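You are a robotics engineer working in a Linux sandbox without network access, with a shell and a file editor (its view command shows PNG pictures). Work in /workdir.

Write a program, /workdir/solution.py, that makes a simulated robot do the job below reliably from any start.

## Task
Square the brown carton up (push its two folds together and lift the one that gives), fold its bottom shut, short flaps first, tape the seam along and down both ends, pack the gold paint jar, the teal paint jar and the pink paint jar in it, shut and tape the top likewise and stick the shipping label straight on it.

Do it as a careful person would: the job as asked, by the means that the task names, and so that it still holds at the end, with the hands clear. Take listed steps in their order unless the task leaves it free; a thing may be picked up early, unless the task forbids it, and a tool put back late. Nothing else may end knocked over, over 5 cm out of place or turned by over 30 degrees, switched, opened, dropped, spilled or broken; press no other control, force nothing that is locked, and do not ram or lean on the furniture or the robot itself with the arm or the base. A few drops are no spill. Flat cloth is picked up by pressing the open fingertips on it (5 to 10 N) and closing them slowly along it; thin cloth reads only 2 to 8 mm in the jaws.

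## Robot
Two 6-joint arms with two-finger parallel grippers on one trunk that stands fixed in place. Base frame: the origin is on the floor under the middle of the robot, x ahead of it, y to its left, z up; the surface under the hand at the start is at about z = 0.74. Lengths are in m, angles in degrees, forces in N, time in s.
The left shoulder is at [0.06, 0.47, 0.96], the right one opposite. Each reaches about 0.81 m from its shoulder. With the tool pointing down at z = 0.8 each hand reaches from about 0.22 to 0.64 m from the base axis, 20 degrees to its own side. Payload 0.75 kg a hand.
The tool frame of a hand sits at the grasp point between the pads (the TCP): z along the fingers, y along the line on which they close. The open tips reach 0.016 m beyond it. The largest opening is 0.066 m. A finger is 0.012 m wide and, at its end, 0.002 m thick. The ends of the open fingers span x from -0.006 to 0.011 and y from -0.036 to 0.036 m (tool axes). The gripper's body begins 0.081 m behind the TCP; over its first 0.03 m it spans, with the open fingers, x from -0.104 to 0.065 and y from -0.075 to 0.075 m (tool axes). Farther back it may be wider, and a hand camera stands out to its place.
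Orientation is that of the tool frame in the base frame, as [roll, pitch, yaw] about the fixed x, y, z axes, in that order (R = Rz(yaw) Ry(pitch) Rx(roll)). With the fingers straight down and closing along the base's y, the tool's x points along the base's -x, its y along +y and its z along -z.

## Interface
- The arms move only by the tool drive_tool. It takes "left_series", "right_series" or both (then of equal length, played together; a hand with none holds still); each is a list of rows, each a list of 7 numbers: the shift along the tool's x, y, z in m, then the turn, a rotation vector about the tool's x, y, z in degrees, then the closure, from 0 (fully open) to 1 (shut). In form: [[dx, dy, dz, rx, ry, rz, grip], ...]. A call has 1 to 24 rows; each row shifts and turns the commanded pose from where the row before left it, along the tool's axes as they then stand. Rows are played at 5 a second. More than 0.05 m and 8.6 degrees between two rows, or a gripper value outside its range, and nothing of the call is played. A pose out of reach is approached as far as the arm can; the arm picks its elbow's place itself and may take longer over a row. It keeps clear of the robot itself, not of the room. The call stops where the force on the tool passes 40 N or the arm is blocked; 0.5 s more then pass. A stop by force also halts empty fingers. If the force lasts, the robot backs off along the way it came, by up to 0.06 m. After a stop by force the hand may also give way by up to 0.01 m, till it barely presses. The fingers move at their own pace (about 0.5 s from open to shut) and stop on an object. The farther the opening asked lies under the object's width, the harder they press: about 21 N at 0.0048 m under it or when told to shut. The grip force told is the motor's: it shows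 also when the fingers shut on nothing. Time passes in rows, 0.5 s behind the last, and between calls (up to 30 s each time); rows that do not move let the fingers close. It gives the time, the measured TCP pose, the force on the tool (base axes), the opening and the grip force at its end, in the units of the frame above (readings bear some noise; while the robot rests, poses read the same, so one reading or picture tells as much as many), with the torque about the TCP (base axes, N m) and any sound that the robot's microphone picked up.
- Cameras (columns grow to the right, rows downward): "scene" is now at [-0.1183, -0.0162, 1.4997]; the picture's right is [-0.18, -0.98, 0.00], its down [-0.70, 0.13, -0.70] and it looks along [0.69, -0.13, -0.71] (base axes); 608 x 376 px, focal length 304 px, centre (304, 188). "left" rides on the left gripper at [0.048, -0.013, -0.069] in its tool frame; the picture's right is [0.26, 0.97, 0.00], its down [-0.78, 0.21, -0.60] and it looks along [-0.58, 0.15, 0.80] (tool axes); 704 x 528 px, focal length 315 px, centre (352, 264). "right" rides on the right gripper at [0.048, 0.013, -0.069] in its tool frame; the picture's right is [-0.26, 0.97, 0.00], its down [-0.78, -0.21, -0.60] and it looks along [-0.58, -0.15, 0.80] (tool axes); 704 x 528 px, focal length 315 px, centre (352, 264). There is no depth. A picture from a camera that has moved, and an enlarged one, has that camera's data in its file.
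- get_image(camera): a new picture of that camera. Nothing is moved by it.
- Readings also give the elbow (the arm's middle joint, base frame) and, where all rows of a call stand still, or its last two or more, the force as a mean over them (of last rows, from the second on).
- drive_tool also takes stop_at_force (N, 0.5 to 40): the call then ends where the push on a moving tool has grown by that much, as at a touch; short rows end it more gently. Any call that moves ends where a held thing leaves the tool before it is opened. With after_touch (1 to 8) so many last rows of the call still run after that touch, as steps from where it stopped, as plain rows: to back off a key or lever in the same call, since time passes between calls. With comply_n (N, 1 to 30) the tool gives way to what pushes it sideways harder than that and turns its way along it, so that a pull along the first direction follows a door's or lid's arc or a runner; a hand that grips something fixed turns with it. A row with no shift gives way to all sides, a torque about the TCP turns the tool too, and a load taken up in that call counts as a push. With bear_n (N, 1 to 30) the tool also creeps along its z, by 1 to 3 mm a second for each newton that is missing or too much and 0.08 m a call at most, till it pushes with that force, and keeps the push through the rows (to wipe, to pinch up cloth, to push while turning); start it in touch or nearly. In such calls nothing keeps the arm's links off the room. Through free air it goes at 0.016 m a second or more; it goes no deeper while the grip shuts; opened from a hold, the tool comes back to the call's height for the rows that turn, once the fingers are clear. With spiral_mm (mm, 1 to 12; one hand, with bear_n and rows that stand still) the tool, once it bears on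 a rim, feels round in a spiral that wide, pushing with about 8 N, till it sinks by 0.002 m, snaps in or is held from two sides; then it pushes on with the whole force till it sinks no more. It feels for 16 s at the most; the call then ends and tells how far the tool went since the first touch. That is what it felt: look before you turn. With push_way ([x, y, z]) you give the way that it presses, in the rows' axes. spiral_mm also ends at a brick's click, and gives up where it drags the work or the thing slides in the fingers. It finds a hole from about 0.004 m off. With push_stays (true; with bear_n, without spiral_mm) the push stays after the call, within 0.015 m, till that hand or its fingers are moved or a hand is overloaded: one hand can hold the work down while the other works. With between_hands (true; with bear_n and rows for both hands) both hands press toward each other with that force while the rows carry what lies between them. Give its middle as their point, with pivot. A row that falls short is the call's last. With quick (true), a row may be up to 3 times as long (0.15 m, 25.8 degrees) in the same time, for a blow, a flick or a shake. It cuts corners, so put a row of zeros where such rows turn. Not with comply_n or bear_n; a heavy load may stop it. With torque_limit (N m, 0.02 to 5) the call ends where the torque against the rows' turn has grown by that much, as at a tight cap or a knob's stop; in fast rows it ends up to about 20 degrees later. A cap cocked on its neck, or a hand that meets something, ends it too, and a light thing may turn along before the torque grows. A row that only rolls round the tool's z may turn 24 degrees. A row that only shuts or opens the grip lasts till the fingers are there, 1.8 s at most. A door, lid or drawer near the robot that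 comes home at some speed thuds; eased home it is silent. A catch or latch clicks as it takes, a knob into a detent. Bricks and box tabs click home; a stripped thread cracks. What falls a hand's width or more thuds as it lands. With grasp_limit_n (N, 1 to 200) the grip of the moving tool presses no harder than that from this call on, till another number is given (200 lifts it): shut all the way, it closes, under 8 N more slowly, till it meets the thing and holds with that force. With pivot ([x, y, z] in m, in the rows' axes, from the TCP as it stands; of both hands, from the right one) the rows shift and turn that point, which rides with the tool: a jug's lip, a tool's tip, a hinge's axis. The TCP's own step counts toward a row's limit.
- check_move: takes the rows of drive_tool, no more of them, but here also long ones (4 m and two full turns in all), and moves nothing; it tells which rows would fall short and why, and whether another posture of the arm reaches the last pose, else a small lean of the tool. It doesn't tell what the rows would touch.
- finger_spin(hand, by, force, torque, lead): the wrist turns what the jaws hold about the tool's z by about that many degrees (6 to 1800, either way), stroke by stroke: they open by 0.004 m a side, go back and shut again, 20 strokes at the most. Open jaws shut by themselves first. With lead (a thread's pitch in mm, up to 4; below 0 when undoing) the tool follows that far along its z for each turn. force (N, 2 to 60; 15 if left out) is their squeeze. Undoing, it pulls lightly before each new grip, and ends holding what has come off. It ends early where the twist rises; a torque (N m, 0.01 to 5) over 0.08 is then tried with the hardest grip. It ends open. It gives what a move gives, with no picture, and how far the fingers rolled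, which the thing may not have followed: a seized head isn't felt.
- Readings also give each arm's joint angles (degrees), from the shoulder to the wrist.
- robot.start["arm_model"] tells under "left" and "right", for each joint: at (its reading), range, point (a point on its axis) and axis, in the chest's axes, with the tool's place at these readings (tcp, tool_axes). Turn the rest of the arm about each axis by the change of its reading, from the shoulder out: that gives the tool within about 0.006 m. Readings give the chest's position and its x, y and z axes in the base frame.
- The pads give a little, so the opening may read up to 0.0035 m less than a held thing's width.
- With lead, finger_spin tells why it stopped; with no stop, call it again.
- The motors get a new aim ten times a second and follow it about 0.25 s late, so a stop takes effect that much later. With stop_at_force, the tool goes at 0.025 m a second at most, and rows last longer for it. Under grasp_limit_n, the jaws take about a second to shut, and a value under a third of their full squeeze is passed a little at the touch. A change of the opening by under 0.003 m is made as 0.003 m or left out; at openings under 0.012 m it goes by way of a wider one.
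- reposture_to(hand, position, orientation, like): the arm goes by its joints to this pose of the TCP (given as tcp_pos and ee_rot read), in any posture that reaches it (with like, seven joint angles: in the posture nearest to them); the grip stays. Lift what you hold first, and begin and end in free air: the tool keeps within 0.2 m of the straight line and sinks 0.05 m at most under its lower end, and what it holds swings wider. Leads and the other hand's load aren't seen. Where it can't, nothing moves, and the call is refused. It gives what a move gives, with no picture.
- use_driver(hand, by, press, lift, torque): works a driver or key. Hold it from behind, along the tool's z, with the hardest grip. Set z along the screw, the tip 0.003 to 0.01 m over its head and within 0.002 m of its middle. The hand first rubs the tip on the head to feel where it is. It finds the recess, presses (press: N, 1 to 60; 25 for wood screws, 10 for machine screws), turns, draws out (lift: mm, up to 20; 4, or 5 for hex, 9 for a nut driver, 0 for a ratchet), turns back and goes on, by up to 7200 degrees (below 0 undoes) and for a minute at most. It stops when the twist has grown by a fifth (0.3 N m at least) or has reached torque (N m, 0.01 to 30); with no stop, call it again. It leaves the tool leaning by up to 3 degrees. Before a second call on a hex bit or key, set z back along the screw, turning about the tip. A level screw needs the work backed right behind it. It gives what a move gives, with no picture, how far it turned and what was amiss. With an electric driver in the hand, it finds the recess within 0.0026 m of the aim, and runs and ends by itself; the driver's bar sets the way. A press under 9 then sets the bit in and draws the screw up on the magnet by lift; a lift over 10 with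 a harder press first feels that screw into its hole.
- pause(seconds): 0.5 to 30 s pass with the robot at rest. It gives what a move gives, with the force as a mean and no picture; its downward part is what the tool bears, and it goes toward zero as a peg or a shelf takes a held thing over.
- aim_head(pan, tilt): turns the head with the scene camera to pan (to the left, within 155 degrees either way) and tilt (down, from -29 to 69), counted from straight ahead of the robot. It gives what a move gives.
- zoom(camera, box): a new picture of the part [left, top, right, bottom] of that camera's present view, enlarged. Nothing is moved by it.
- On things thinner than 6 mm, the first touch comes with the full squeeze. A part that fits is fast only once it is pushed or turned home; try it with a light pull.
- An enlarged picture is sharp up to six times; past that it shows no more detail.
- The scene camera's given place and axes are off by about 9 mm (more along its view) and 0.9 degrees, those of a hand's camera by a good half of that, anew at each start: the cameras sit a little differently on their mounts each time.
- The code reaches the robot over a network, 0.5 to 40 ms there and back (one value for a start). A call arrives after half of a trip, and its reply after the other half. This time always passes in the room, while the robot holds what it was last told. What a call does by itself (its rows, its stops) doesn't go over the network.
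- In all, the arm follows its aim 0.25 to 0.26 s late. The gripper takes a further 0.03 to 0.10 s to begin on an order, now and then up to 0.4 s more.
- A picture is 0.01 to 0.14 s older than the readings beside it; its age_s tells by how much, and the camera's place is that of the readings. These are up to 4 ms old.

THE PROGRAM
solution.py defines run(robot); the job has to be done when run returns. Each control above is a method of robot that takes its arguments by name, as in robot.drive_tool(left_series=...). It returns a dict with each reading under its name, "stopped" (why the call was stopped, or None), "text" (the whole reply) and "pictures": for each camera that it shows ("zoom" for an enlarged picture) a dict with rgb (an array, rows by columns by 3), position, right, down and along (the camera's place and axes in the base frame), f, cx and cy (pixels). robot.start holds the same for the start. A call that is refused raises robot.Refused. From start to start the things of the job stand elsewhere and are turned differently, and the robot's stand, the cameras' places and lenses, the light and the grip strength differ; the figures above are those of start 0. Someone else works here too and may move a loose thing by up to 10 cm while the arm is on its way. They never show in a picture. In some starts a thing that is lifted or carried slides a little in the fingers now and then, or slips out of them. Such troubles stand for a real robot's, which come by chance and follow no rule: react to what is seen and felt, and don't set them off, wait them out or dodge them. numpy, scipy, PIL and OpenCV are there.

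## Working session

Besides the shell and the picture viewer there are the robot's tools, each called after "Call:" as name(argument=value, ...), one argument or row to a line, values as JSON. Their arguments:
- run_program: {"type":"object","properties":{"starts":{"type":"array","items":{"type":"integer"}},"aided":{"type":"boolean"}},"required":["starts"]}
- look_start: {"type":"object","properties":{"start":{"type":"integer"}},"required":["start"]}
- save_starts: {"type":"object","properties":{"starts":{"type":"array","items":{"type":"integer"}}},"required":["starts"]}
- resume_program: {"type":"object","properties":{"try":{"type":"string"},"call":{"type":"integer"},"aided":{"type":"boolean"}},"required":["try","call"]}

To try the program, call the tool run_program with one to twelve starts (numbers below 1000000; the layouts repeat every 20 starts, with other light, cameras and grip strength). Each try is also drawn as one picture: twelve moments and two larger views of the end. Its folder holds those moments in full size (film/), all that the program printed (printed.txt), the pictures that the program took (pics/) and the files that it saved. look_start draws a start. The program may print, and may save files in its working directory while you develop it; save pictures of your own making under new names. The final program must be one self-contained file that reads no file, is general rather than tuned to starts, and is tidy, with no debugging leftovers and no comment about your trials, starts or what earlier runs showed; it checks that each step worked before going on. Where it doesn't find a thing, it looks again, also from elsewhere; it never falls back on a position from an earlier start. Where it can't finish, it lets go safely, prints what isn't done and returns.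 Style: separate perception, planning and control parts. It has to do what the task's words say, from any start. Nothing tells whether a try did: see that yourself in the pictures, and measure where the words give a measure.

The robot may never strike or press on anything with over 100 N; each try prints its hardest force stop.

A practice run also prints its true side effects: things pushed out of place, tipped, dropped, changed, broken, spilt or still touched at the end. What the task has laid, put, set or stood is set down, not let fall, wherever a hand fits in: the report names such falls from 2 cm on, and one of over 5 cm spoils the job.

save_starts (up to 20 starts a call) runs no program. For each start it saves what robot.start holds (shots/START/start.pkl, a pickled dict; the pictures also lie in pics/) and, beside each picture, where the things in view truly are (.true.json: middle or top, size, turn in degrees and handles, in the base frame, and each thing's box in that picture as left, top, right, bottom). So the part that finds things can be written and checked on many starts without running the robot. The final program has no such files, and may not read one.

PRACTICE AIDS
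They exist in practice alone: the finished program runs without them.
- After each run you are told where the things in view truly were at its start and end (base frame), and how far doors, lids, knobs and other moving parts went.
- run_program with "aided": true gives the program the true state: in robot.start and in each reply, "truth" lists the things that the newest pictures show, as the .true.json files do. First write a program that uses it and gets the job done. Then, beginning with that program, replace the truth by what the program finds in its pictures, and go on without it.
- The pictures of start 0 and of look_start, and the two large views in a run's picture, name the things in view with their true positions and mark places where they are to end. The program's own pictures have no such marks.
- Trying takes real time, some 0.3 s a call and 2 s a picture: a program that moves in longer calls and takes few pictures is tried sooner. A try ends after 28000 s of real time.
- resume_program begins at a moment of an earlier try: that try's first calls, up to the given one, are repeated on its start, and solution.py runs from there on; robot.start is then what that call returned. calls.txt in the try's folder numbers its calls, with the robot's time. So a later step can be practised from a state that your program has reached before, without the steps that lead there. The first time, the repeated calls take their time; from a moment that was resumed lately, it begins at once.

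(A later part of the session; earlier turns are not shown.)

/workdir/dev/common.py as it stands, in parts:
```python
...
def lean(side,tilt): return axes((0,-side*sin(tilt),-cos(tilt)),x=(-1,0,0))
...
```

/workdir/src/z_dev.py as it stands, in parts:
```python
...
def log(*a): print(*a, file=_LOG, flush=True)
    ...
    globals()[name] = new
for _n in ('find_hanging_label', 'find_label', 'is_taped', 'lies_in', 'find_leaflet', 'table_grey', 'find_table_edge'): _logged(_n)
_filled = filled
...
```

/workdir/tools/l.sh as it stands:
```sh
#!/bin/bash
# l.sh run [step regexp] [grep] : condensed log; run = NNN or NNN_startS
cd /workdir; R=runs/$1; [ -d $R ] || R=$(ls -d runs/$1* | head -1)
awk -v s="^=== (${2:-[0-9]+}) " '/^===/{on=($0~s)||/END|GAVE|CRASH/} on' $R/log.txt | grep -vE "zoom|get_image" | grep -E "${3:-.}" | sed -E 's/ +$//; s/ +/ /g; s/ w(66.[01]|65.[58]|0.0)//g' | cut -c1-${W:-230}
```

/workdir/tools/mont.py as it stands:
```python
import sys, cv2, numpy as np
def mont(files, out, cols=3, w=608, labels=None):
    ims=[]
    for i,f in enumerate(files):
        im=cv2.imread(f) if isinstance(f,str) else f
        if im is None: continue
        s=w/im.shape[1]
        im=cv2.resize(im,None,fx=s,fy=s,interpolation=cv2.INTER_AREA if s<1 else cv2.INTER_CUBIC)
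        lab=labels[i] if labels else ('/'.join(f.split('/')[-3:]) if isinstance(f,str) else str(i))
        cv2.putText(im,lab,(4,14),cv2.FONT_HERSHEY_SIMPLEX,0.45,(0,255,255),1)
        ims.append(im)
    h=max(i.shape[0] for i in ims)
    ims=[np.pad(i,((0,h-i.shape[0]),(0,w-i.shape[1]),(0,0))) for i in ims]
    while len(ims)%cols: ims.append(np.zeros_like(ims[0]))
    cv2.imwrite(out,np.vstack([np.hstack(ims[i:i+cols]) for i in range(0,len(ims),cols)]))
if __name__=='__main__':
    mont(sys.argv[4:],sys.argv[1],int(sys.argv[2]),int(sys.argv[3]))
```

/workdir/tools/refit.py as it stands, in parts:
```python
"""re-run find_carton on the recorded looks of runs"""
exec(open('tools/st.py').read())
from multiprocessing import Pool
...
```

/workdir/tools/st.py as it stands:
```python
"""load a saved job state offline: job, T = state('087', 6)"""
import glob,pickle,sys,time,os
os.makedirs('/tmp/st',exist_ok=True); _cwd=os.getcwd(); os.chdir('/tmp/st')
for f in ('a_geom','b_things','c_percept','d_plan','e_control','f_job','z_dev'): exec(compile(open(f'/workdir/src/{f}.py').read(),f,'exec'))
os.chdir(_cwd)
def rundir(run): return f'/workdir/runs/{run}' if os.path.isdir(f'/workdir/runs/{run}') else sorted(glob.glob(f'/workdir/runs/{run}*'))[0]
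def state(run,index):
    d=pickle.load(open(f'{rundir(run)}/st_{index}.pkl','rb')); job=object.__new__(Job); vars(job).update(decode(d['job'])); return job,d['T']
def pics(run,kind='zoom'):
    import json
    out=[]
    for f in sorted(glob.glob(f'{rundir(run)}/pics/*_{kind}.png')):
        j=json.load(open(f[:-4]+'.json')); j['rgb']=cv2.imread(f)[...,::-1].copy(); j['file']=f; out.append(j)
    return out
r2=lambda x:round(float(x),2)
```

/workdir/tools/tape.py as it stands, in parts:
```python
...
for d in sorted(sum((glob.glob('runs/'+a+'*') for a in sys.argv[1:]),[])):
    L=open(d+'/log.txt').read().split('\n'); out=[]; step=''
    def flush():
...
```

```bash
cd /workdir && sed -n 75,184p src/a_geom.py; cat src/b_things.py
```

```text
class Pose:
    """A place and axes; also a frame in which points and other poses are given."""

    def __init__(self, p, R=np.eye(3)):
        self.p, self.R = np.array(p, float), np.array(R, float)

    def __matmul__(self, other):
        if isinstance(other, Pose):
            return Pose(self @ other.p, self.R @ other.R)
        return self.p + np.asarray(other, float) @ self.R.T

    def inverse(self):
        return Pose(-self.R.T @ self.p, self.R.T)

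    def shifted(self, *shift):
        return Pose(self.p + np.ravel(shift), self.R)

    def toward(self, other, share):
        return Pose(self.p + share * (other.p - self.p), self.R @ turn(share * turn_of(self.R.T @ other.R)))

    @property
    def yaw(self):
        return atan(self.R[1, 0], self.R[0, 0])


# ----- the arms ---------------------------------------------------------------------------------------

HANDS = ("left", "right")
SIDE = {"left": 1, "right": -1}
UPPER_ARM, FOREARM, HAND, ELBOW_OFFSET = 0.3059, 0.3, 0.1997, 11.31
FULL_OPENING = 0.066
JOINT_RANGE = np.array([[-175, 175], [-104, 70], [2, 178], [-175, 175], [-105, 126], [-175, 175]], float)


def shoulder(hand):
    return vec(0.06, 0.47 * SIDE[hand], 0.96)


def tool_at(hand, joints):
    """Forward kinematics."""
    swing, lift, elbow, twist, bend, roll = joints
    s = -SIDE[hand]
    forearm = rz(s * swing) @ ry(lift + elbow - 90)
    wrist = shoulder(hand) + rz(s * swing) @ ry(lift + ELBOW_OFFSET) @ UP * UPPER_ARM + forearm[:, 0] * FOREARM
    R = forearm @ rx(s * twist) @ ry(bend) @ rx(s * roll) @ ry(90)
    return Pose(wrist + R[:, 2] * HAND, R)


def joints_for(hand, pose):
    """Inverse kinematics with the elbow up and the wrist bent forward, for a pose within reach."""
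    s = -SIDE[hand]
    wrist = pose.p - pose.R[:, 2] * HAND - shoulder(hand)
    swing, out, reach = atan(wrist[1], wrist[0]), norm(wrist[:2]), norm(wrist)
    inner = np.degrees(np.arccos((UPPER_ARM ** 2 + reach ** 2 - FOREARM ** 2) / (2 * UPPER_ARM * reach)))
    lean = atan(out, wrist[2]) - inner
    pitch = atan(UPPER_ARM * cos(lean) - wrist[2], out - UPPER_ARM * sin(lean))
    M = (rz(swing) @ ry(pitch)).T @ pose.R @ ry(-90)
    bend = np.degrees(np.arccos(np.clip(M[0, 0], -1, 1)))
    lift = lean - ELBOW_OFFSET
    return vec(s * swing, lift, pitch + 90 - lift, s * atan(M[1, 0], -M[2, 0]), bend, s * atan(M[0, 1], M[0, 2]))


def within_reach(hand, pose):
    """The pose itself, or the nearest one with the same axes that the arm reaches."""
    wrist = pose @ (0, 0, -HAND) - shoulder(hand)
    return pose.shifted(unit(wrist) * np.clip(norm(wrist), 0.06, UPPER_ARM + FOREARM - 0.006) - wrist)


def flip_wrist(joints):
    """The other posture of the wrist for the same pose."""
    return wrap(joints * vec(1, 1, 1, 1, -1, 1) + vec(0, 0, 0, 180, 0, 180))


def joints_near(hand, pose, like):
    joints = joints_for(hand, within_reach(hand, pose))
    return min((joints, flip_wrist(joints)), key=lambda option: norm(option - like))


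def between(poses, step=0.02, swing=5.0):
    """The poses with more of them in between."""
    path = [poses[0]]
    for first, second in zip(poses, poses[1:]):
        way = first.inverse() @ second
        count = int(np.ceil(max(norm(way.p) / step, norm(turn_of(way.R)) / swing, 1e-9)))
        path += [first.toward(second, (k + 1) / count) for k in range(count)]
    return path


def wrist_travel(hand, first, second):
    """Degrees that the forearm would twist between two poses at its fastest pace; it whirls near a straight wrist."""
    twists = [joints_for(hand, within_reach(hand, first.toward(second, k / 4)))[3] for k in range(5)]
    return 4 * np.abs(wrap(np.diff(twists), 180)).max()


def postures(hand, poses):
    """The joints along the poses, for each of the wrist's two postures; the arm keeps the one that it begins in."""
    joints = np.array([joints_for(hand, within_reach(hand, pose)) for pose in poses])
    return [np.unwrap(each, period=360, axis=0) for each in (joints, flip_wrist(joints))]


def joint_spare(joints):
    """Degrees to the nearest joint limit."""
    return float(np.minimum(joints - JOINT_RANGE[:, 0], JOINT_RANGE[:, 1] - joints).min())


def least_bend(joints):
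    """Degrees by which the wrist stays bent on its way through the joints; near straight, the forearm whirls."""
    bends = joints[:, 4] * np.exp(1j * np.radians(joints[:, 3]))
    return float(np.abs(np.interp(np.linspace(0, len(bends) - 1, 12 * len(bends)), range(len(bends)), bends)).min())
# ----- the things -------------------------------------------------------------------------------------
# A shape is a list of convex parts, each an array of its corners.

TABLE = 0.74
PLATE_FRONT, PLATE_REAR, PLATE_SIDE, PLATE_TOP = 0.18, -0.24, 0.605, 0.83
JARS = ("gold", "teal", "pink")
JAR_RADIUS, JAR_HEIGHT = 0.024, 0.064
LENGTH, WIDTH, DEPTH, FLAP, CARD = 0.22, 0.15, 0.096, 0.075, 0.0035
LABEL_LENGTH, LABEL_WIDTH, FEEDER_TOP = 0.114, 0.076, 0.815
LABEL_PINCH, LABEL_DROOP = -0.04, 29


def block(xs, ys, zs):
    return np.array([(x, y, z) for x in xs for y in ys for z in zs], float)


def cylinder(x, y, radius, zs):
    return np.array([(x + radius * cos(a), y + radius * sin(a), z) for a in range(0, 360, 15) for z in zs])


def placed(pose, shape):
    return [pose @ part for part in shape]


def on_table(x, y, yaw=0.0, height=0.0):
    return Pose((x, y, TABLE + height), rz(yaw))


JAR = [cylinder(0, 0, 0.0238, (0.003, 0.043)), cylinder(0, 0, 0.0225, (0.05, JAR_HEIGHT))]
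LABEL = [block((-LABEL_LENGTH / 2, LABEL_LENGTH / 2), (-LABEL_WIDTH / 2, LABEL_WIDTH / 2), (0,))]
FEEDER = [block((-0.034, 0.086), (-0.06, 0.06), (TABLE - FEEDER_TOP, 0)), *LABEL]
LEAFLET = [np.array([(x, y, z) for x, z in ((0, 0), (0.134, 0.265)) for y in (-0.21, 0.21)])]
LEAFLET_BULK = [block((0.134 * k / 10, 0.19), (-0.21, 0.21), (0, 0.265 * (k + 0.5) / 10)) for k in range(10)]

# The tape gun's frame: from the middle of the roller, x toward the nose, z up as the gun lies on the table.
GUN_AXIS_HEIGHT = 0.029
GUN_ROLL = [cylinder(-0.108, 0.06, 0.054, (-0.023, 0.025))]
GUN_RED = [cylinder(-0.108, 0.06, 0.037, (0.026,)), block((-0.291, -0.166), (0.0235, 0.0435), (-0.017, 0.017))]
GUN_STRIP = [cylinder(0, 0, 0.012, (-0.023, 0.025)),
             np.array([(x, y, z) for x, y in ((-0.064, 0.091), (-0.01, -0.007)) for z in (-0.023, 0.025)])]
GUN = GUN_ROLL + GUN_RED + GUN_STRIP


def handle_grip(pitch, along, across, up):
    """The tool in the gun's frame."""
    return Pose((along, across, up), axes((sin(pitch), 0, -cos(pitch)), y=(0, -1, 0)))


# The gun is taken at 35 degrees. It may swing down in the jaws, at most till it rests against the hand.
TAKING_GRIP, SWUNG_GRIP = handle_grip(35, -0.195, 0.0315, -0.006), handle_grip(49, -0.206, 0.035, -0.008)

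# How far the short and the long flaps of one end are folded in.
FLAPS_OPEN, SHORTS_IN, HALF_SHUT, FLAPS_SHUT = (0, 0), (93, 0), (93, 45), (93, 90)
STANDING, LYING, UPSIDE_DOWN = 0, -90, -180
FLAT_SKEW = 88.0


def wall_frame(kind, side, skew):
    """The middle of a wall's inner face, y outward. Side 1 is the left short wall and the far long one."""
    if kind == "short":
        return Pose((-side * LENGTH / 2, 0, 0), rz(90 * side - skew))
    return Pose(side * WIDTH / 2 * vec(sin(skew), cos(skew), 0), rz(90 - 90 * side))


HINGE_HEIGHT = {"short": DEPTH / 2 - 0.004, "long": DEPTH / 2}


@lru_cache(maxsize=64)
def carton_panels(skew, flaps, other_flaps):
    panels = []
    for index, (kind, span) in enumerate((("short", WIDTH), ("long", LENGTH))):
        flap = block((0.0025 - span / 2, span / 2 - 0.0025), (0, CARD), (0, FLAP))
        parts = [block((-span / 2, span / 2), (0, CARD), (-DEPTH / 2, DEPTH / 2))]
        parts += [(Pose((0, 0, HINGE_HEIGHT[kind]), rx(angles[index])) @ flap) * (1, 1, end)
                  for end, angles in ((1, flaps), (-1, other_flaps))]
        panels += [wall_frame(kind, side, skew) @ part for side in (1, -1) for part in parts]
    return np.array(panels)


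@dataclass(frozen=True)
class Carton:
    """The carton, resting on the table.

    Its frame lies in its middle, with x along the seam toward the right hand and z toward the end that is worked on.
    That end is up while it stands and toward the robot while it lies. Skew is how far it is from square.
    """

    x: float
    y: float
    heading: float = 0.0
    roll: float = STANDING
    skew: float = 0.0
    flaps: tuple = FLAPS_OPEN
    other_flaps: tuple = FLAPS_OPEN

    def but(self, **changes):
        return replace(self, **changes)

    def at(self, place):
        return self.but(x=place[0], y=place[1], heading=place[2])

    def toward(self, other, share):
        return self.but(**{name: getattr(self, name) + share * (getattr(other, name) - getattr(self, name))
                           for name in ("x", "y", "heading", "roll", "skew")})

    @property
    def is_tube(self):
        """Whether the end that is not worked on is still open."""
        return self.other_flaps == FLAPS_OPEN

    @property
    def may_shear(self):
        """It does unless it lies flat or an end is shut."""
        return self.skew != FLAT_SKEW and FLAPS_SHUT not in (self.flaps, self.other_flaps)

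    @property
    def place(self):
        return vec(self.x, self.y, self.heading)

    @property
    def p(self):
        return self.pose.p

    @cached_property
    def pose(self):
        R = rz(self.heading) @ ry(self.roll) @ rz(-90)
        return Pose((self.x, self.y, TABLE - (carton_panels(self.skew, self.flaps, self.other_flaps) @ R[2]).min()), R)

    @property
    def shape(self):
        return self.pose @ carton_panels(self.skew, self.flaps, self.other_flaps)

    @property
    def rim(self):
        return self.pose @ Pose((0, 0, DEPTH / 2))

    def hinge(self, kind, hand):
        """On the crease of the flap that this hand works: y outward, z along the open flap."""
        return self.pose @ wall_frame(kind, SIDE[hand], self.skew) @ Pose((0, CARD / 2, HINGE_HEIGHT[kind]))

    @property
    def floor(self):
        """While it lies: on the table under the middle of its lower wall, x away from the robot."""
        return on_table(self.x, self.y, self.heading) @ Pose((0, WIDTH / 2 * sin(self.skew), 0))

    def skewed(self, skew):
        """While it lies: with another skew and the lower wall left in its place."""
        x, y, _ = self.floor @ (0, -WIDTH / 2 * sin(skew), 0)
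        return self.but(x=x, y=y, skew=skew)
```

```bash
cd /workdir && cat > /tmp/a.py <<'E'
exec(open('tools/st.py').read())
import re
fs=[]
for s in (62,55,44,57,56,54):
    r=f'104_start{s}'; L=open(rundir(r)+'/log.txt').read().split('\n')
    i=[k for k,l in enumerate(L) if 'find_hanging_label' in l][0]; n=int(re.match(r'#(\d+)',L[i-1])[1])
    zs=[int(re.match(r'#(\d+)',l)[1]) for l in L if re.match(r'#\d+ \S* zoom',l)]
    f=sorted(glob.glob(rundir(r)+'/pics/*_zoom.png'))[zs.index(n)]; fs.append(f)
    print(s,L[i],'|',[l for l in L[i-4:i] if 'label[' in l][-1].split('label[')[1][:40], '| end', [l for l in L if 'label[' in l and 'rel' in l][-1].split('label[')[1][:40])
os.system('python3 tools/mont.py v/m.png 3 500 '+' '.join(fs))
E
python3 /tmp/a.py
```

```text
62 >> find_hanging_label [358 -90 912] -33 | -19 45 94]rel yaw-8 tilt31 z[855 912] | end -23 51 50]rel yaw-18 tilt1 z[839 841]
55 >> find_hanging_label [378 -50 912] -32 | 7 76 102]rel yaw-2 tilt30 z[866 918] | end -5 57 50]rel yaw-5 tilt0 z[840 841]
44 >> find_hanging_label [341 -81 912] -45 | 5 24 101]rel yaw-1 tilt30 z[865 918] | end -4 30 49]rel yaw1 tilt1 z[839 840]
57 >> find_hanging_label [390 -68 912] -38 | 7 32 108]rel yaw0 tilt28 z[873 923] | end -5 22 53]rel yaw1 tilt6 z[839 846]
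56 >> find_hanging_label [384 -65 912] -37 | 3 26 101]rel yaw0 tilt31 z[865 917] | end -6 33 50]rel yaw2 tilt0 z[840 841]
54 >> find_hanging_label [346 -72 912] -38 | 3 27 105]rel yaw1 tilt31 z[869 921] | end -7 26 50]rel yaw0 tilt1 z[839 841]
```

View /workdir/v/m.png

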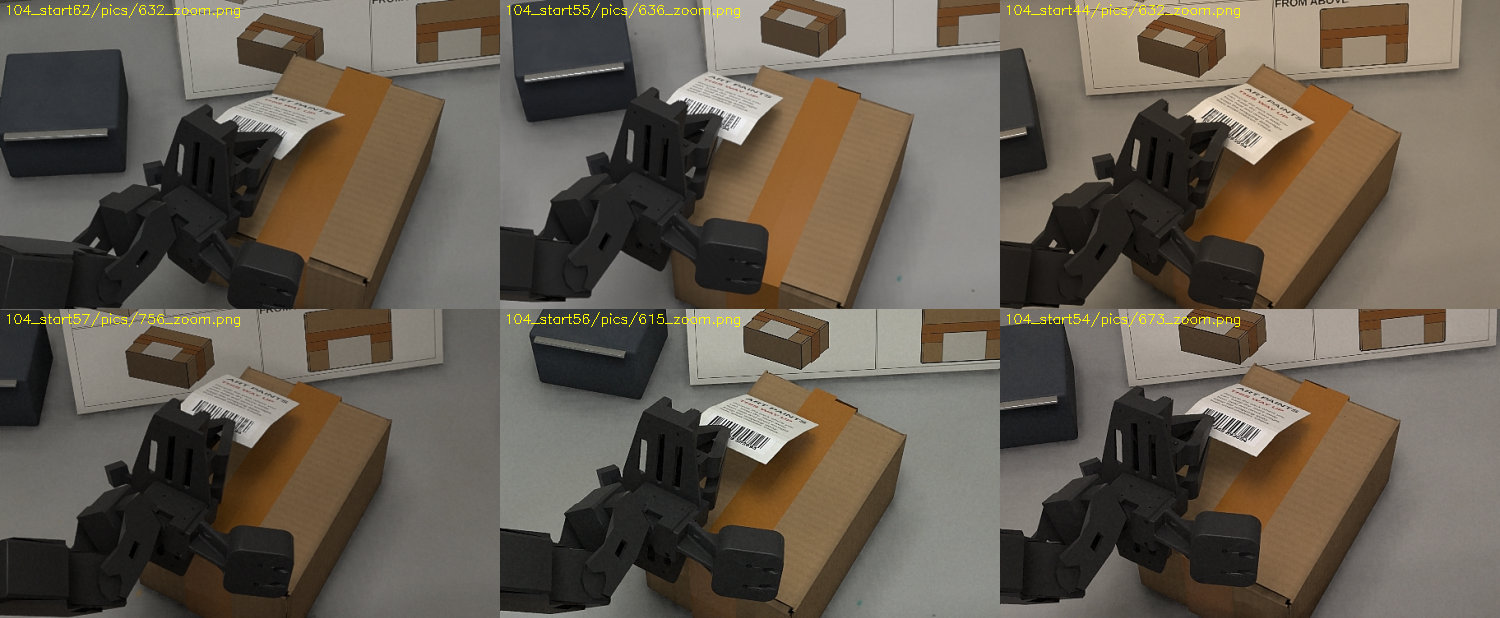

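```bash
cd /workdir && cat tools/tape.py; python3 tools/tape.py 104 | cut -c1-260
```

```text
import re,sys,glob
for d in sorted(sum((glob.glob('runs/'+a+'*') for a in sys.argv[1:]),[])):
    L=open(d+'/log.txt').read().split('\n'); out=[]; step=''
    def flush():
        global out
        if out: print(d[5:8]+'/'+d[14:],step,' '.join(out)); out=[]
    for l in L:
        if l.startswith('==='): flush(); step=l.split()[1]
        elif 'SAYS' in l:
            if out: out.append('<'+l.split(': ')[-1]+'>')
            flush()
        elif 'saw grip' in l: out.append('|G'+re.search(r'ERR (\[.*?\])',l)[1].replace(' ',',') if 'ERR' in l else '|G')
        elif ' roll:' in l and 'roller[' in l and '|r' in l:
            u,v,z=map(int,re.search(r'roller\[(.*?)\]',l)[1].split())
            if z<25 and -135<u<135: out.append(f'({u},{v},{z})')
        elif 'heard' in l and out: out.append(l.split('heard: ')[1].replace(', ','').replace('rip','R').replace('snap','SNAP'))
    flush()
104/43 8 |G[-19,-3,7] (132,-3,-41) (127,-4,-40) (126,-6,-41) (127,-7,-43) (128,-5,-44) (128,-4,-44) R (125,-6,-62) (127,-4,-44) (128,-5,-14) R |G[-26,-4,-13] (108,-2,15) (109,4,14) (111,4,13) R (71,6,14) R (-4,7,14) RR (-73,14,15) RR R |G[-4,-4,-12] (-130,0,-5
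104/43 16 |G[-21,-6,9] (128,-3,-36) (128,-4,-38) (127,-3,-37) (127,-3,-39) (128,-5,-40) R (128,-5,-58) SNAPR (128,-5,-42) (127,-4,-10) (127,-3,-59) SNAPRSNAPR (128,-6,-44) RSNAPR (128,-5,-12) R |G[-18,-3,-15] (97,-3,18) (95,-1,14) (97,2,13) R (53,-2,13) RR (-2
104/44 8 |G[-1,-1,-6] (127,-5,-26) (128,-7,-28) (127,-7,-29) R (126,-6,-48) R (126,-5,-32) R (123,-7,4) R (130,-4,16) |G[-3,3,-8] (88,-5,13) (86,-3,13) R (48,-3,13) R (-29,-6,13) RR (-92,-5,13) RR |G[-9,-6,6] (-126,1,-20) (-125,1,-30) R (-124,1,-44) R (-124,1,
104/44 16 |G[-3,1,-4] (127,-5,-25) (126,-5,-24) R (127,-5,-41) R (127,-6,-28) R (118,-8,8) R (132,-6,17) |G[-1,2,-9] (82,-7,14) (82,-7,13) R (37,-9,13) R R (-35,-10,13) RR R (-100,-10,13) RR |G[-4,-8,5] (-133,1,-16) (-124,0,-22) R (-125,2,-41) R (-125,1,-54) S
104/49 8 |G[0,-2,-3] (127,3,-24) (126,2,-26) (127,3,-28) R (126,3,-44) R (126,3,-30) R (120,3,7) RR |G[-6,1,0] (95,0,23) (94,7,13) (93,4,13) (94,7,13) (92,6,13) (95,6,13) (94,5,13) (94,8,12) <the tape did not stick to the top.>
104/49 8 |G[2,0,-5] (127,-2,-23) (127,-4,-24) (125,-1,-25) R (128,-1,-41) R (127,-4,-29) (115,-3,11) R |G[-5,0,0] (97,-2,20) (98,4,13) R (59,1,13) R (-12,-4,13) RR (-72,1,13) RR (-117,-14,22) (-121,-11,12) |G[-3,-12,2] (-125,4,-15) (-124,7,-26) SNAPR (-125,9,-
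104/49 8 |G[1,0,-5] (128,3,-24) (127,3,-24) (126,1,-25) R (126,6,-39) R (127,2,-28) (117,3,9) R |G[-2,0,-1] (94,0,21) (89,4,14) R (51,1,14) R (-20,-6,14) RR (-78,-4,14) RR (-121,-17,20) (-124,-16,10) |G[0,-3,-2] (-125,-6,-11) (-125,-5,-23) R (-125,-3,-39) R (-
104/49 16 |G[2,1,-4] (128,0,-23) (127,0,-24) R (127,4,-36) (127,0,-26) (119,3,10) R (129,5,21) |G[-1,1,-1] (93,-4,24) (90,0,16) R (50,-3,14) R (-14,-4,13) RR (-75,-3,14) RR (-126,-16,17) |G[1,0,-7] (-132,-9,-6) (-124,-7,-9) R (-124,-5,-26) R (-124,-5,-38) R (-
104/52 8 |G[-5,2,-1] (129,-5,-29) (128,-4,-29) (128,-7,-30) (128,-7,-32) (127,-6,-35) R (126,-6,-51) R (127,-8,-34) (126,-5,-2) (127,-9,-56) R (126,-9,-40) (126,-9,-4) R |G[-8,4,-4] (96,-1,13) (96,1,13) R (58,2,13) R (-17,-2,13) RR R (-82,0,13) RR |G[0,2,-2] (
104/52 16 |G[-4,3,-1] (127,-6,-25) (127,-7,-27) (128,-7,-30) (128,-9,-33) R (127,-6,-49) RSNAPR (128,-7,-35) SNAPR (128,-9,-2) R (134,-7,13) |G[-7,1,-2] (92,0,13) R (50,-1,13) RR (-20,-2,13) RR (-87,-2,13) RR |G[0,2,-3] (-129,-11,-7) (-125,-6,-16) R (-124,-7,-
104/54 8 |G[-1,0,-4] (127,-8,-25) (126,-7,-26) (126,-6,-29) R (127,-8,-48) R (128,-8,-33) R (123,-7,3) R |G[-5,-1,-3] (95,-3,23) (94,-2,13) R (54,-3,13) RR (-20,-5,13) RR (-81,-1,13) RR |G[-4,-2,0] (-126,-6,-16) (-126,-1,-23) R (-125,-1,-38) R (-124,2,-50) (-1
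104/54 16 |G[2,1,-7] (127,-5,-21) R (126,0,-37) (127,-2,-24) (117,-2,14) R (128,-1,21) |G[0,0,-4] (85,-4,13) (83,-4,13) R (45,-5,13) R (-24,-6,13) RR (-87,-5,13) RR |G[-4,2,-1] (-129,-8,-9) (-125,-4,-16) R (-124,-5,-37) R (-125,-5,-49) RSNAPR SNAP
104/55 8 |G[6,6,-11] (127,-10,-22) R (127,-10,-37) (127,-12,-21) (113,-9,15) R (129,-9,23) |G[-2,6,-7] (86,-6,14) R (42,-6,14) R (-32,-11,14) RRR (-96,-9,14) RR |G[-2,-2,8] (-130,-4,-24) (-126,0,-34) R (-125,2,-48) R (-124,0,-62) (-124,0,-74) SNAP
104/55 16 |G[7,8,-11] (127,-14,-22) R (127,-12,-40) R (128,-12,-27) (111,-9,15) R (128,-7,22) |G[2,8,-9] (77,-11,14) (78,-8,14) R (37,-11,14) R (-36,-14,14) RR (-106,-14,14) RR |G[-1,-3,12] (-133,-5,-23) (-125,-3,-29) R (-126,-4,-47) RSNAPR SNAP
104/56 8 |G[3,7,-5] (128,-4,-25) (126,-4,-26) R (128,-5,-45) R (125,-6,-30) R (121,-6,6) R (134,-7,14) |G[0,5,-6] (86,-3,13) R (42,-5,13) R (-31,-6,13) RR (-97,-7,13) RR |G[4,-1,4] (-131,-4,-18) (-125,-3,-25) R (-126,-1,-43) R (-126,-1,-55) (-126,-2,-67) SNAP
104/56 16 |G[5,7,-5] (126,-6,-24) (127,-6,-26) R (126,-9,-43) R (125,-9,-29) R (120,-8,7) R (133,-6,12) |G[0,9,-5] (86,-3,14) R (41,-5,14) R (-34,-9,14) RRR (-98,-8,14) RR |G[1,-1,5] (-129,-4,-17) (-126,-4,-25) R (-126,-5,-45) R (-126,-6,-58) SNAPR SNAP
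104/57 8 |G[10,7,-9] (127,-12,-24) R (128,-11,-40) R (127,-11,-24) (113,-10,13) R (126,-11,22) |G[8,8,-8] (79,-9,14) (78,-7,14) R (38,-8,14) RR (-45,-14,14) RR (-117,-14,7) RR |G[0,-17,28] (-130,7,-42) (-126,3,-50) R (-126,6,-68) (-126,7,-79) (-126,6,-90) SNAP
104/57 16 |G[6,7,-9] (126,-11,-19) (126,-13,-21) R (128,-13,-40) R (128,-15,-28) (117,-12,10) R (127,-8,21) |G[9,6,-11] (76,-11,16) (75,-8,15) R (31,-14,14) RR (-47,-12,13) RR (-118,-23,7) RR |G[3,-11,26] (-130,-1,-38) (-125,-3,-45) R (-125,-4,-63) SNAPR SNAP
104/59 8 |G[-18,-4,7] (130,2,-37) (126,0,-37) (128,1,-39) (126,2,-39) (128,1,-42) R (128,-3,-60) (127,-1,-43) (126,1,-11) RR |G[-18,-4,-10] (97,2,13) (99,4,13) (100,5,13) R (59,5,13) R (-19,1,13) RRR (-85,7,13) RR |G[-7,-6,-8] (-130,3,-7) (-126,-1,-13) R (-124
104/59 16 |G[-16,-5,8] (128,-1,-35) (126,-3,-35) (127,-4,-36) (126,-3,-36) (127,-4,-39) R (128,-5,-56) SNAPR (126,-5,-41) SNAPR (129,-5,-12) R |G[-18,-4,-11] (96,0,15) (99,2,13) R (54,1,13) R (-24,0,13) (-90,-1,13) SNAPR SNAP |G[-7,-3,-9] (-132,-4,-3) (-126,-8
104/59 16 |G[-14,-4,5] (127,-1,-34) (127,-1,-34) (126,-4,-35) (127,-2,-35) R (128,-3,-52) SNAPR (126,-6,-38) SNAPR (127,-5,-6) R |G[-20,-3,-13] (94,1,17) (97,3,13) (99,5,13) R (56,3,13) RR (-19,2,13) RR (-86,5,13) R |G[-7,-4,-8] (-129,-2,-3) (-125,-6,-9) R (-1
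104/60 8 |G[-1,1,-5] (127,-1,-24) (128,1,-25) (127,-1,-26) (127,-3,-29) R (128,1,-46) R (126,0,-33) R (127,-1,-1) R |G[-3,2,-2] (94,-1,22) (93,2,13) R (54,2,13) R (-19,3,13) RR (-83,15,13) (-129,9,21) SNAP |G[4,0,-3] (-133,15,-14) (-126,18,-20) (-125,18,-23) (
104/60 8 |G[1,0,-3] (126,-2,-25) (128,-2,-28) R (127,-3,-43) R (128,-1,-31) R (119,-1,8) (126,-4,-44) R (125,-3,-31) R (125,-3,1) R R |G[-1,9,-1] (91,-14,21) (90,-8,15) R (50,-16,14) R (-25,-19,14) SNAP (-87,-22,14) (-127,-33,21) (-132,-29,8) |G[3,3,-2] (-130,
104/60 8 |G[1,1,-4] (128,-7,-26) (127,-9,-27) (126,-7,-28) R (127,-8,-49) R (127,-7,-29) R (121,-9,6) R |G[-8,2,-5] (97,-2,15) R (58,-1,15) R R (-14,-3,15) RR R (-80,1,14) RR (-132,-5,17) |G[5,-4,-6] (-133,1,-7) (-126,9,-17) R (-125,10,-32) R (-125,10,-45) R (
104/60 16 |G[0,1,-3] (127,-16,-23) (127,-12,-26) (127,-15,-28) (127,-15,-30) (126,-16,-31) (126,-14,-34) (126,-15,-35) (128,-17,-38) (127,-18,-41) (126,-18,-41) <the tape did not stick to the far wall.>
104/60 16 |G[-1,-1,0] (126,-20,-25) (127,-20,-26) (129,-21,-31) (128,-21,-31) (127,-20,-34) (128,-18,-38) (127,-20,-38) (127,-19,-38) (129,-21,-43) (128,-25,-44) <the tape did not stick to the far wall.>
104/60 16 |G[-1,-2,-3] (127,-2,-24) (127,-5,-26) (127,-4,-28) R (126,-2,-41) R (127,-2,-30) R (121,-1,6) R (133,1,17) |G[-5,2,0] (92,1,12) R (52,-2,13) R (-18,-2,13) RR (-83,-3,13) RR (-131,-13,13) |G[3,3,-6] (-132,-10,-7) (-125,-10,-13) R (-124,-6,-32) R (-12
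104/62 8 |G[2,2,-5] (128,-3,-25) (126,-4,-25) R (127,-4,-42) R (127,-6,-29) R (120,-7,7) RR (133,-6,15) |G[-4,6,-6] (92,-3,15) R (52,-1,14) R (-22,-8,14) RR (-84,-4,14) RR (-127,-16,21) (-133,-13,6) |G[0,0,0] (-131,-2,-15) (-125,-1,-23) R (-125,-1,-42) R (-125
104/62 16 |G[2,3,-5] (127,-7,-23) (127,-7,-24) R (127,-6,-40) R (126,-6,-28) (117,-7,10) R (132,-6,17) |G[-2,4,-1] (87,-1,13) R (49,-4,13) R (-26,-5,13) RR (-89,-7,13) RR (-126,-22,19) (-130,-18,8) |G[1,0,1] (-132,-8,-14) (-126,-4,-19) R (-126,-2,-36) (-125,-3
```

```bash
cd /workdir && W=175 tools/l.sh 104_start60 16 | sed -E 's/ [a-z]{3}=[0-9-]+//g' | grep -E "\|\| C|>>|roller" | awk '{print}' | head -48
```

```text
>> saw carton [389 -105] h51.6 roll0 sk0.0 fl0 ERR [1 -1 1] h0.5 sk-1.0
#609 fold_longs:1847 |l p[563 316 1189] e[1 3 2] F[-10 0 -7] w65.7 |r p[478 -377 1164] e[1 0 1] F[-1 0 4] w47.9 || C[388 -104 791] hrt[51 0 0] sk1
#610 fold_longs:1847 |l p[395 -8 981] e[-1 2 1] F[1 0 4] w65.7 |r p[328 -169 982] e[-1 0 1] F[0 1 5] w47.9 || C[388 -104 790] hrt[51 0 0] sk1 rtf=
#614 fold_longs:1852 |l p[369 -56 896] e[13 6 7] F[-2 15 8] |r p[368 -123 899] e[0 -2 3] F[-8 -10 6] w48.3 || C[388 -105 790] hrt[51 0 0] sk1
#615 fold_longs:1853 |l p[351 -76 886] e[2 -4 20] F[0 1 16] w65.4 || C[388 -105 790] hrt[51 0 0] sk1
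#616 fold_longs:1854 |r p[359 -166 948] e[0 0 -1] F[9 7 -4] w47.9 || C[388 -105 790] hrt[51 0 0] sk1
#617 fold_longs:1855 |l p[352 -78 864] e[1 -7 23] F[-3 2 20] w47.1 || C[388 -105 790] hrt[51 0 0] sk1
#618 fold_longs:1856 |r p[404 -676 1327] e[1 1 0] F[2 -2 -4] w47.9 || C[389 -105 790] hrt[51 0 0] sk1
>> saw carton [388 -107] h51.6 roll0 sk0.0 fl90 ERR [-1 -1 2] h0.7 sk-1.1
>> saw gun [539 -632] 13
#624 hover_over_gun:1867 |r p[342 -649 868] e[0 -2 0] F[0 -2 4] w65.7 || C[389 -106 790] hrt[51 0 0] sk1
>> filled vivid 0.98
#631 tape_far_wall:1920 |r p[579 -251 1058] e[-2 -2 -8] F[-15 -2 -8] w21.7 roller[241 56 35] lean-2 side4
#632 roll:1908 |r p[599 -266 1053] e[0 -2 -8] F[-19 -2 -10] w21.7 roller[167 -17 55] lean-21 side-6
>> saw grip [-188 35 -6] pitch45 roller [168 -16 50] ERR [0 1 -3] grip26.9
#635 roll:1908 |r p[593 -261 974] e[-4 2 -2] F[0 -1 6] w22.0 roller[140 -11 -11] lean-28 side-5
#636 roll:1908 |r p[574 -252 968] e[2 -8 -9] F[19 0 -4] w22.0 roller[127 -16 -23] lean-25 side-5
#637 roll:1908 |r p[571 -250 968] e[4 -9 -9] F[19 -2 -5] w22.0 roller[127 -12 -26] lean-23 side-4
#638 roll:1908 |r p[568 -248 968] e[4 -10 -9] F[20 -1 -4] w22.0 roller[127 -15 -28] lean-22 side-4
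#639 roll:1908 |r p[564 -246 969] e[5 -12 -8] F[20 -2 -4] w22.0 roller[127 -15 -30] lean-21 side-4
#640 roll:1908 |r p[561 -244 969] e[6 -13 -8] F[20 -2 -4] w22.4 roller[126 -16 -31] lean-20 side-4
#641 roll:1908 |r p[558 -241 970] e[6 -13 -7] r[-2 -2 0] F[20 -2 -4] w22.8 roller[126 -14 -34] lean-18 side-4
#642 roll:1908 |r p[556 -240 970] e[8 -15 -7] r[-2 -2 0] F[21 -3 -5] w23.2 roller[126 -15 -35] lean-17 side-4
#643 roll:1908 |r p[552 -237 970] e[8 -15 -7] r[-2 -3 1] F[21 -3 -5] w23.6 roller[128 -17 -38] lean-15 side-4
#644 roll:1908 |r p[547 -233 970] e[7 -14 -7] r[-2 -3 1] F[21 -1 -4] w24.3 roller[127 -18 -41] lean-14 side-5
#645 roll:1908 |r p[544 -232 970] e[8 -16 -7] r[-2 -3 1] F[22 -3 -4] w25.1 roller[126 -18 -41] lean-13 side-5
>> SAYS Trying to shut and tape the top: the tape did not stick to the far wall.
#646 let_go:2042 |l p[354 -80 875] e[2 -1 9] F[0 2 -2] w48.6 |r p[545 -237 969] e[1 -5 -4] F[-10 -2 -5] w23.9 || C[389 -106 790] hrt[51 0 0] sk1 lb
#647 let_go:2044 |r p[562 -247 1062] e[1 -2 -11] F[-13 -2 -8] w22.0 || C[389 -106 790] hrt[51 0 0] sk1
#648 let_go:2051 |l p[355 -81 879] e[2 -3 14] F[4 -6 1] w56.6 || C[389 -106 790] hrt[51 0 0] sk1
#649 let_go:2053 |l p[342 -60 899] e[0 0 0] F[6 -12 -3] w56.6 || C[387 -103 790] hrt[51 0 0] sk1
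#650 let_go:2054 |l p[504 586 1229] e[0 -1 1] F[10 2 7] w56.6 || C[387 -103 790] hrt[51 0 0] sk1
>> saw gun [538 -635] 13
>> saw carton [388 -106] h51.2 roll0 sk0.0 fl90 ERR [1 -2 2] h0.7 sk-1.0
#664 fold_longs:1847 |l p[562 315 1187] e[1 3 0] F[-9 1 -4] w65.7 |r p[477 -378 1164] e[1 -1 1] F[0 0 5] w47.5 || C[387 -103 790] hrt[51 0 0] sk1
#665 fold_longs:1847 |l p[396 -9 981] e[0 2 1] F[1 0 4] w65.7 |r p[329 -169 982] e[1 1 1] F[1 1 5] w47.5 || C[387 -103 790] hrt[51 0 0] sk1 
#669 fold_longs:1852 |l p[360 -60 893] e[5 2 4] F[-5 10 5] w65.7 |r p[367 -121 897] e[1 0 1] F[-7 -8 3] w47.5 || C[387 -105 790] hrt[51 0 0] sk1 lb
#670 fold_longs:1853 |l p[352 -75 882] e[4 -1 16] F[-1 4 13] w65.7 || C[387 -105 790] hrt[51 0 0] sk1
#671 fold_longs:1854 |r p[358 -166 949] e[0 0 0] F[9 6 -3] w47.5 || C[387 -105 790] hrt[51 0 0] sk1
#672 fold_longs:1855 |l p[353 -76 863] e[3 -4 23] F[-2 4 18] w46.7 || C[387 -106 790] hrt[51 0 0] sk1
#673 fold_longs:1856 |r p[402 -678 1330] e[-1 1 2] F[2 0 -5] w47.5 || C[387 -106 790] hrt[51 0 0] sk1
>> saw carton [386 -107] h52.0 roll0 sk0.0 fl90 ERR [-1 0 2] h0.8 sk-1.0
>> saw gun [539 -634] 13
#679 hover_over_gun:1867 |r p[341 -650 868] e[-1 -2 0] F[0 -2 4] w65.4 || C[387 -106 790] hrt[51 0 0] sk1
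>> filled vivid 0.98
#686 tape_far_wall:1920 |r p[579 -249 1058] e[-1 -1 -8] F[-14 -3 -8] w21.7 roller[242 77 39] lean-2 side10
#687 roll:1908 |r p[599 -264 1053] e[0 -2 -8] F[-18 -2 -10] w21.7 roller[167 2 51] lean-21 side-0
>> saw grip [-188 36 -8] pitch51 roller [166 0 49] ERR [-1 -1 0] grip27.5
```

```bash
cd /workdir && python3 - <<'E'
import re,glob
for d in sorted(glob.glob('runs/104*')):
    L=open(d+'/log.txt').read().split('\n'); out=[]
    for i,l in enumerate(L):
        if 'tape_far_wall' in l and 'roller' in l and 'roll:' in L[i+1] :
            s=[re.search(r'roller\[(.*?)\] lean(\S+) side(\S+)',x) for x in L[i+1:i+8] if ' roll:' in x]
            g=[re.search(r'pitch(\d+).*ERR \[(.*?)\]',x) for x in L[i+1:i+8] if 'saw grip' in x][0]
            print(d[14:], 'pitch',g[1],'err',g[2].split()[1], ' '.join(f'v{m[1].split()[1]}/s{m[3]}/l{m[2]}' for m in s[:4] if m))
E
W=175 tools/l.sh 104_start60 8 | sed -E 's/ [a-z]{3}=[0-9-]+//g' | grep -E "tape_top|roller\[-?[0-9]{1,2} |roller\[-|SAYS|saw carton" | head -44 | awk '!/tape_top/ || /\|\| C/' | cut -c1-170
```

```text
43 pitch 47 err -3 v-14/s1/l-12 v-3/s1/l-18 v-2/s-1/l-19 v-3/s-1/l-19
43 pitch 45 err -6 v-15/s-4/l-13 v-8/s-1/l-19 v-3/s-0/l-19 v-4/s-0/l-18
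44 pitch 52 err -1 v1/s3/l-20 v-3/s-1/l-25 v-5/s-1/l-24 v-7/s-1/l-23
44 pitch 53 err 1 v8/s2/l-21 v-5/s-1/l-26 v-5/s-1/l-23 v-5/s-1/l-23
49 pitch 39 err -2 v-22/s-10/l-21 v2/s-2/l-27 v3/s-1/l-25 v2/s-2/l-25
49 pitch 40 err 0 v-23/s-10/l-21 v-2/s-2/l-28 v-2/s-2/l-26 v-4/s-2/l-25
49 pitch 39 err 0 v-26/s-10/l-20 v4/s-3/l-27 v3/s-2/l-26 v3/s-2/l-25
49 pitch 39 err 1 v-26/s-13/l-21 v2/s-2/l-26 v0/s-2/l-25 v0/s-2/l-24
52 pitch 50 err 2 v-4/s2/l-19 v-2/s-3/l-24 v-5/s-3/l-24 v-4/s-2/l-23
52 pitch 50 err 3 v-1/s-2/l-20 v-5/s-2/l-24 v-6/s-2/l-23 v-7/s-2/l-22
54 pitch 51 err 0 v3/s3/l-20 v-3/s-1/l-25 v-8/s-2/l-25 v-7/s-1/l-24
54 pitch 37 err 1 v-37/s-14/l-20 v-2/s-1/l-26 v-5/s-1/l-23 v0/s0/l-22
55 pitch 53 err 6 v6/s2/l-23 v-4/s-2/l-28 v-10/s-2/l-25 v-10/s-2/l-24
55 pitch 50 err 8 v-7/s-3/l-23 v-6/s-3/l-28 v-14/s-3/l-25 v-12/s-2/l-23
56 pitch 52 err 7 v3/s1/l-21 v-4/s-2/l-26 v-4/s-1/l-24 v-4/s-1/l-24
56 pitch 53 err 7 v5/s0/l-21 v-10/s-4/l-26 v-6/s-3/l-24 v-6/s-2/l-23
57 pitch 53 err 7 v2/s4/l-23 v-6/s-1/l-28 v-12/s-2/l-26 v-11/s-2/l-24
57 pitch 52 err 7 v2/s1/l-24 v-5/s-1/l-28 v-11/s-2/l-26 v-13/s-2/l-25
59 pitch 48 err -4 v-6/s4/l-13 v-4/s-1/l-19 v2/s-1/l-20 v0/s-1/l-20
59 pitch 48 err -5 v-3/s-1/l-15 v-6/s-1/l-20 v-1/s-0/l-20 v-3/s-0/l-20
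59 pitch 48 err -4 v-4/s-2/l-16 v-2/s-1/l-20 v-1/s-1/l-20 v-1/s-1/l-19
60 pitch 45 err 1 v-10/s-5/l-21 v-1/s-1/l-25 v-1/s-1/l-25 v1/s-1/l-24
60 pitch 36 err 0 v-39/s-8/l-17 v1/s-2/l-25 v-2/s-2/l-25 v-2/s-2/l-23
60 pitch 52 err 1 v0/s8/l-17 v-7/s1/l-24 v-7/s-2/l-25 v-9/s-2/l-25
60 pitch 45 err 1 v-17/s-6/l-21 v-11/s-5/l-28 v-16/s-5/l-25 v-12/s-4/l-23
60 pitch 51 err -1 v2/s-0/l-21 v-15/s-7/l-27 v-20/s-7/l-25 v-20/s-6/l-24
60 pitch 43 err -2 v-14/s-7/l-21 v0/s-1/l-27 v-2/s-1/l-24 v-5/s-1/l-23
62 pitch 49 err 2 v-5/s-0/l-21 v-1/s-2/l-27 v-3/s-2/l-25 v-4/s-2/l-25
62 pitch 48 err 3 v-6/s-4/l-22 v-5/s-3/l-27 v-7/s-3/l-25 v-7/s-3/l-24
>> saw carton [371 -88] h52.4 roll0 sk3.8 fl0 ERR [2 -1 -1] h0.3 sk1.2
>> saw carton [366 -100] h47.9 roll0 sk0.0 fl90 ERR [5 -1 -1] h0.0 sk0.9
#249 roll:1908 |r p[440 -159 1128] e[-1 2 -9] F[10 8 0] w22.0 || C[362 -100 864] hrt[48 0 0] sk-1 roller[94 -1 22] lean8 side-2
#250 roll:1908 |r p[439 -159 1120] e[-1 1 4] F[8 7 7] w22.0 || C[362 -100 864] hrt[48 0 0] sk-1 roller[93 2 13] lean8 side-1
#251 roll:1908 |r p[407 -132 1120] e[0 -2 8] F[7 4 4] w21.7 roller[54 2 13] lean8 side-0
#252 tape_top:1942 |l p[428 -32 947] e[0 0 0] F[-16 12 -2] || C[363 -99 864] hrt[48 0 0] sk-1 roller[52 0 13] lean8 side-1
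#253 roll:1908 |r p[353 -81 1119] e[1 -1 8] F[-3 -8 0] w21.7 roller[-19 3 13] lean8 side-0
#254 tape_top:1945 |l p[414 -47 939] e[7 8 -1] F[-5 15 6] || C[354 -109 863] hrt[48 0 0] sk-1 roller[-20 11 13] lean8 side-2
#255 tape_top:1946 |l p[414 -48 939] e[7 6 1] F[-7 14 5] || C[354 -110 863] hrt[48 0 0] sk-1 roller[-23 14 13] lean8 side-1
#257 tape_top:1947 |l p[414 -50 939] e[7 5 7] F[10 -2 14] || C[353 -111 863] hrt[48 0 0] sk-1 roller[-23 15 14] lean8 side-1
#258 roll:1908 |r p[304 -38 1118] e[1 -2 6] F[-2 -10 -2] w21.7 || C[352 -112 862] hrt[48 0 0] sk-1 roller[-83 15 13] lean9 side-2
#259 roll:1908 |r p[185 66 1091] e[-4 -1 -8] F[2 -18 -9] w21.7 || C[352 -115 863] hrt[48 0 0] sk-1 roller[-129 9 21] lean44 side-2
#260 roll:1908 |r p[143 97 1035] e[-3 0 -6] F[3 -14 -5] w21.7 || C[351 -115 863] hrt[48 0 0] sk-1 roller[-135 13 10] lean63 side-0
#263 roll:1908 |r p[140 100 1002] e[-3 -1 -10] F[2 -11 -3] w21.7 roller[-133 15 -14] lean66 side0
#264 roll:1908 |r p[149 95 1000] e[-12 1 -10] F[-9 23 -6] w22.0 roller[-126 18 -20] lean65 side0
#265 roll:1908 |r p[153 95 999] e[-15 2 -9] r[2 2 1] F[-10 23 -7] w22.8 || C[352 -116 863] hrt[48 0 0] sk-1 roller[-125 18 -23] lean63 side
#266 roll:1908 |r p[159 94 999] e[-17 3 -9] r[2 2 1] F[-11 24 -6] w23.6 || C[356 -121 864] hrt[51 0 0] sk-1 roller[-126 28 -25] lean63 side-
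#267 roll:1908 |r p[163 93 998] e[-21 4 -8] r[2 2 2] F[-12 25 -6] w24.7 || C[359 -123 864] hrt[52 0 0] sk-1 roller[-129 23 -29] lean62 side-
#268 roll:1908 |r p[176 90 996] e[-17 3 -9] r[2 2 1] F[-10 21 -8] w25.8 || C[371 -131 864] hrt[57 0 0] sk-1 roller[-133 27 -32] lean61 side-15
>> SAYS Trying to shut and tape the bottom: the tape did not stick to the near wall.
>> saw carton [380 -136] h57.2 roll0 sk0.0 fl90 ERR [2 -1 -1] h0.3 sk0.8
>> saw carton [386 -136] h56.9 roll0 sk0.0 fl90 ERR [3 0 -1] h0.7 sk0.8
#325 roll:1908 |r p[477 -192 1137] e[1 -1 -10] F[12 6 0] w21.7 roller[98 0 34] lean7 side-1
#328 roll:1908 |r p[468 -189 1124] e[0 -1 -9] F[12 6 -1] w21.7 roller[91 -14 21] lean7 side-5
#329 roll:1908 |r p[468 -188 1117] e[0 0 6] F[8 2 14] w21.7 || C[385 -135 864] hrt[56 0 0] sk-1 roller[90 -8 15] lean7 side-3
#330 roll:1908 |r p[429 -167 1117] e[-1 -3 10] F[9 3 8] w21.7 roller[50 -16 14] lean8 side-5
#331 tape_top:1942 |l p[436 -58 947] e[0 0 -1] F[-17 14 -2] || C[386 -133 864] hrt[56 0 0] sk-1 roller[48 -17 13] lean8 side-4
#332 roll:1908 |r p[367 -126 1117] e[0 -3 10] F[8 6 8] w21.7 roller[-25 -19 14] lean7 side-4
#334 tape_top:1946 |l p[422 -85 942] e[3 -1 3] F[12 -10 11] || C[385 -134 864] hrt[56 0 0] sk-1 roller[-25 -19 14] lean7 side-5
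#338 roll:1908 |r p[311 -90 1117] e[-1 -4 10] F[0 -2 3] w21.7 roller[-87 -22 14] lean8 side-5
#339 roll:1908 |r p[183 -5 1088] e[-2 -1 -8] F[2 -9 -6] w21.7 roller[-127 -33 21] lean43 side-8
#340 roll:1908 |r p[141 24 1031] e[-1 -1 -8] F[3 -10 -4] w21.7 roller[-132 -29 8] lean63 side-7
#343 roll:1908 |r p[134 26 1000] e[-2 -1 -8] F[1 2 0] w21.7 || C[385 -134 864] hrt[56 0 0] sk-1 roller[-130 -4 -12] lean67 side0
#344 roll:1908 |r p[142 22 997] e[-10 2 -9] r[2 2 1] F[-8 15 -7] w22.0 roller[-125 -3 -22] lean64 side1
#345 roll:1908 |r p[143 22 980] e[-10 2 -7] r[2 2 1] F[-6 3 0] w22.0 roller[-125 -4 -39] lean64 side0
#346 roll:1908 |r p[143 22 968] e[-9 2 -7] r[2 2 1] F[-6 3 1] w22.0 roller[-124 -3 -50] lean64 side0
#347 roll:1908 |r p[144 22 956] e[-9 2 -6] r[2 2 1] F[-7 5 1] w22.4 roller[-124 -3 -62] lean64 side0
#348 roll:1908 |r p[209 -23 1141] e[-3 -1 -12] F[-1 8 -5] w22.4 roller[-168 -12 41] lean19 side-2
#349 roll:1908 |r p[230 -35 1159] e[-2 0 -10] F[-1 2 -9] w22.0 roller[-167 -8 55] lean12 side-1
```

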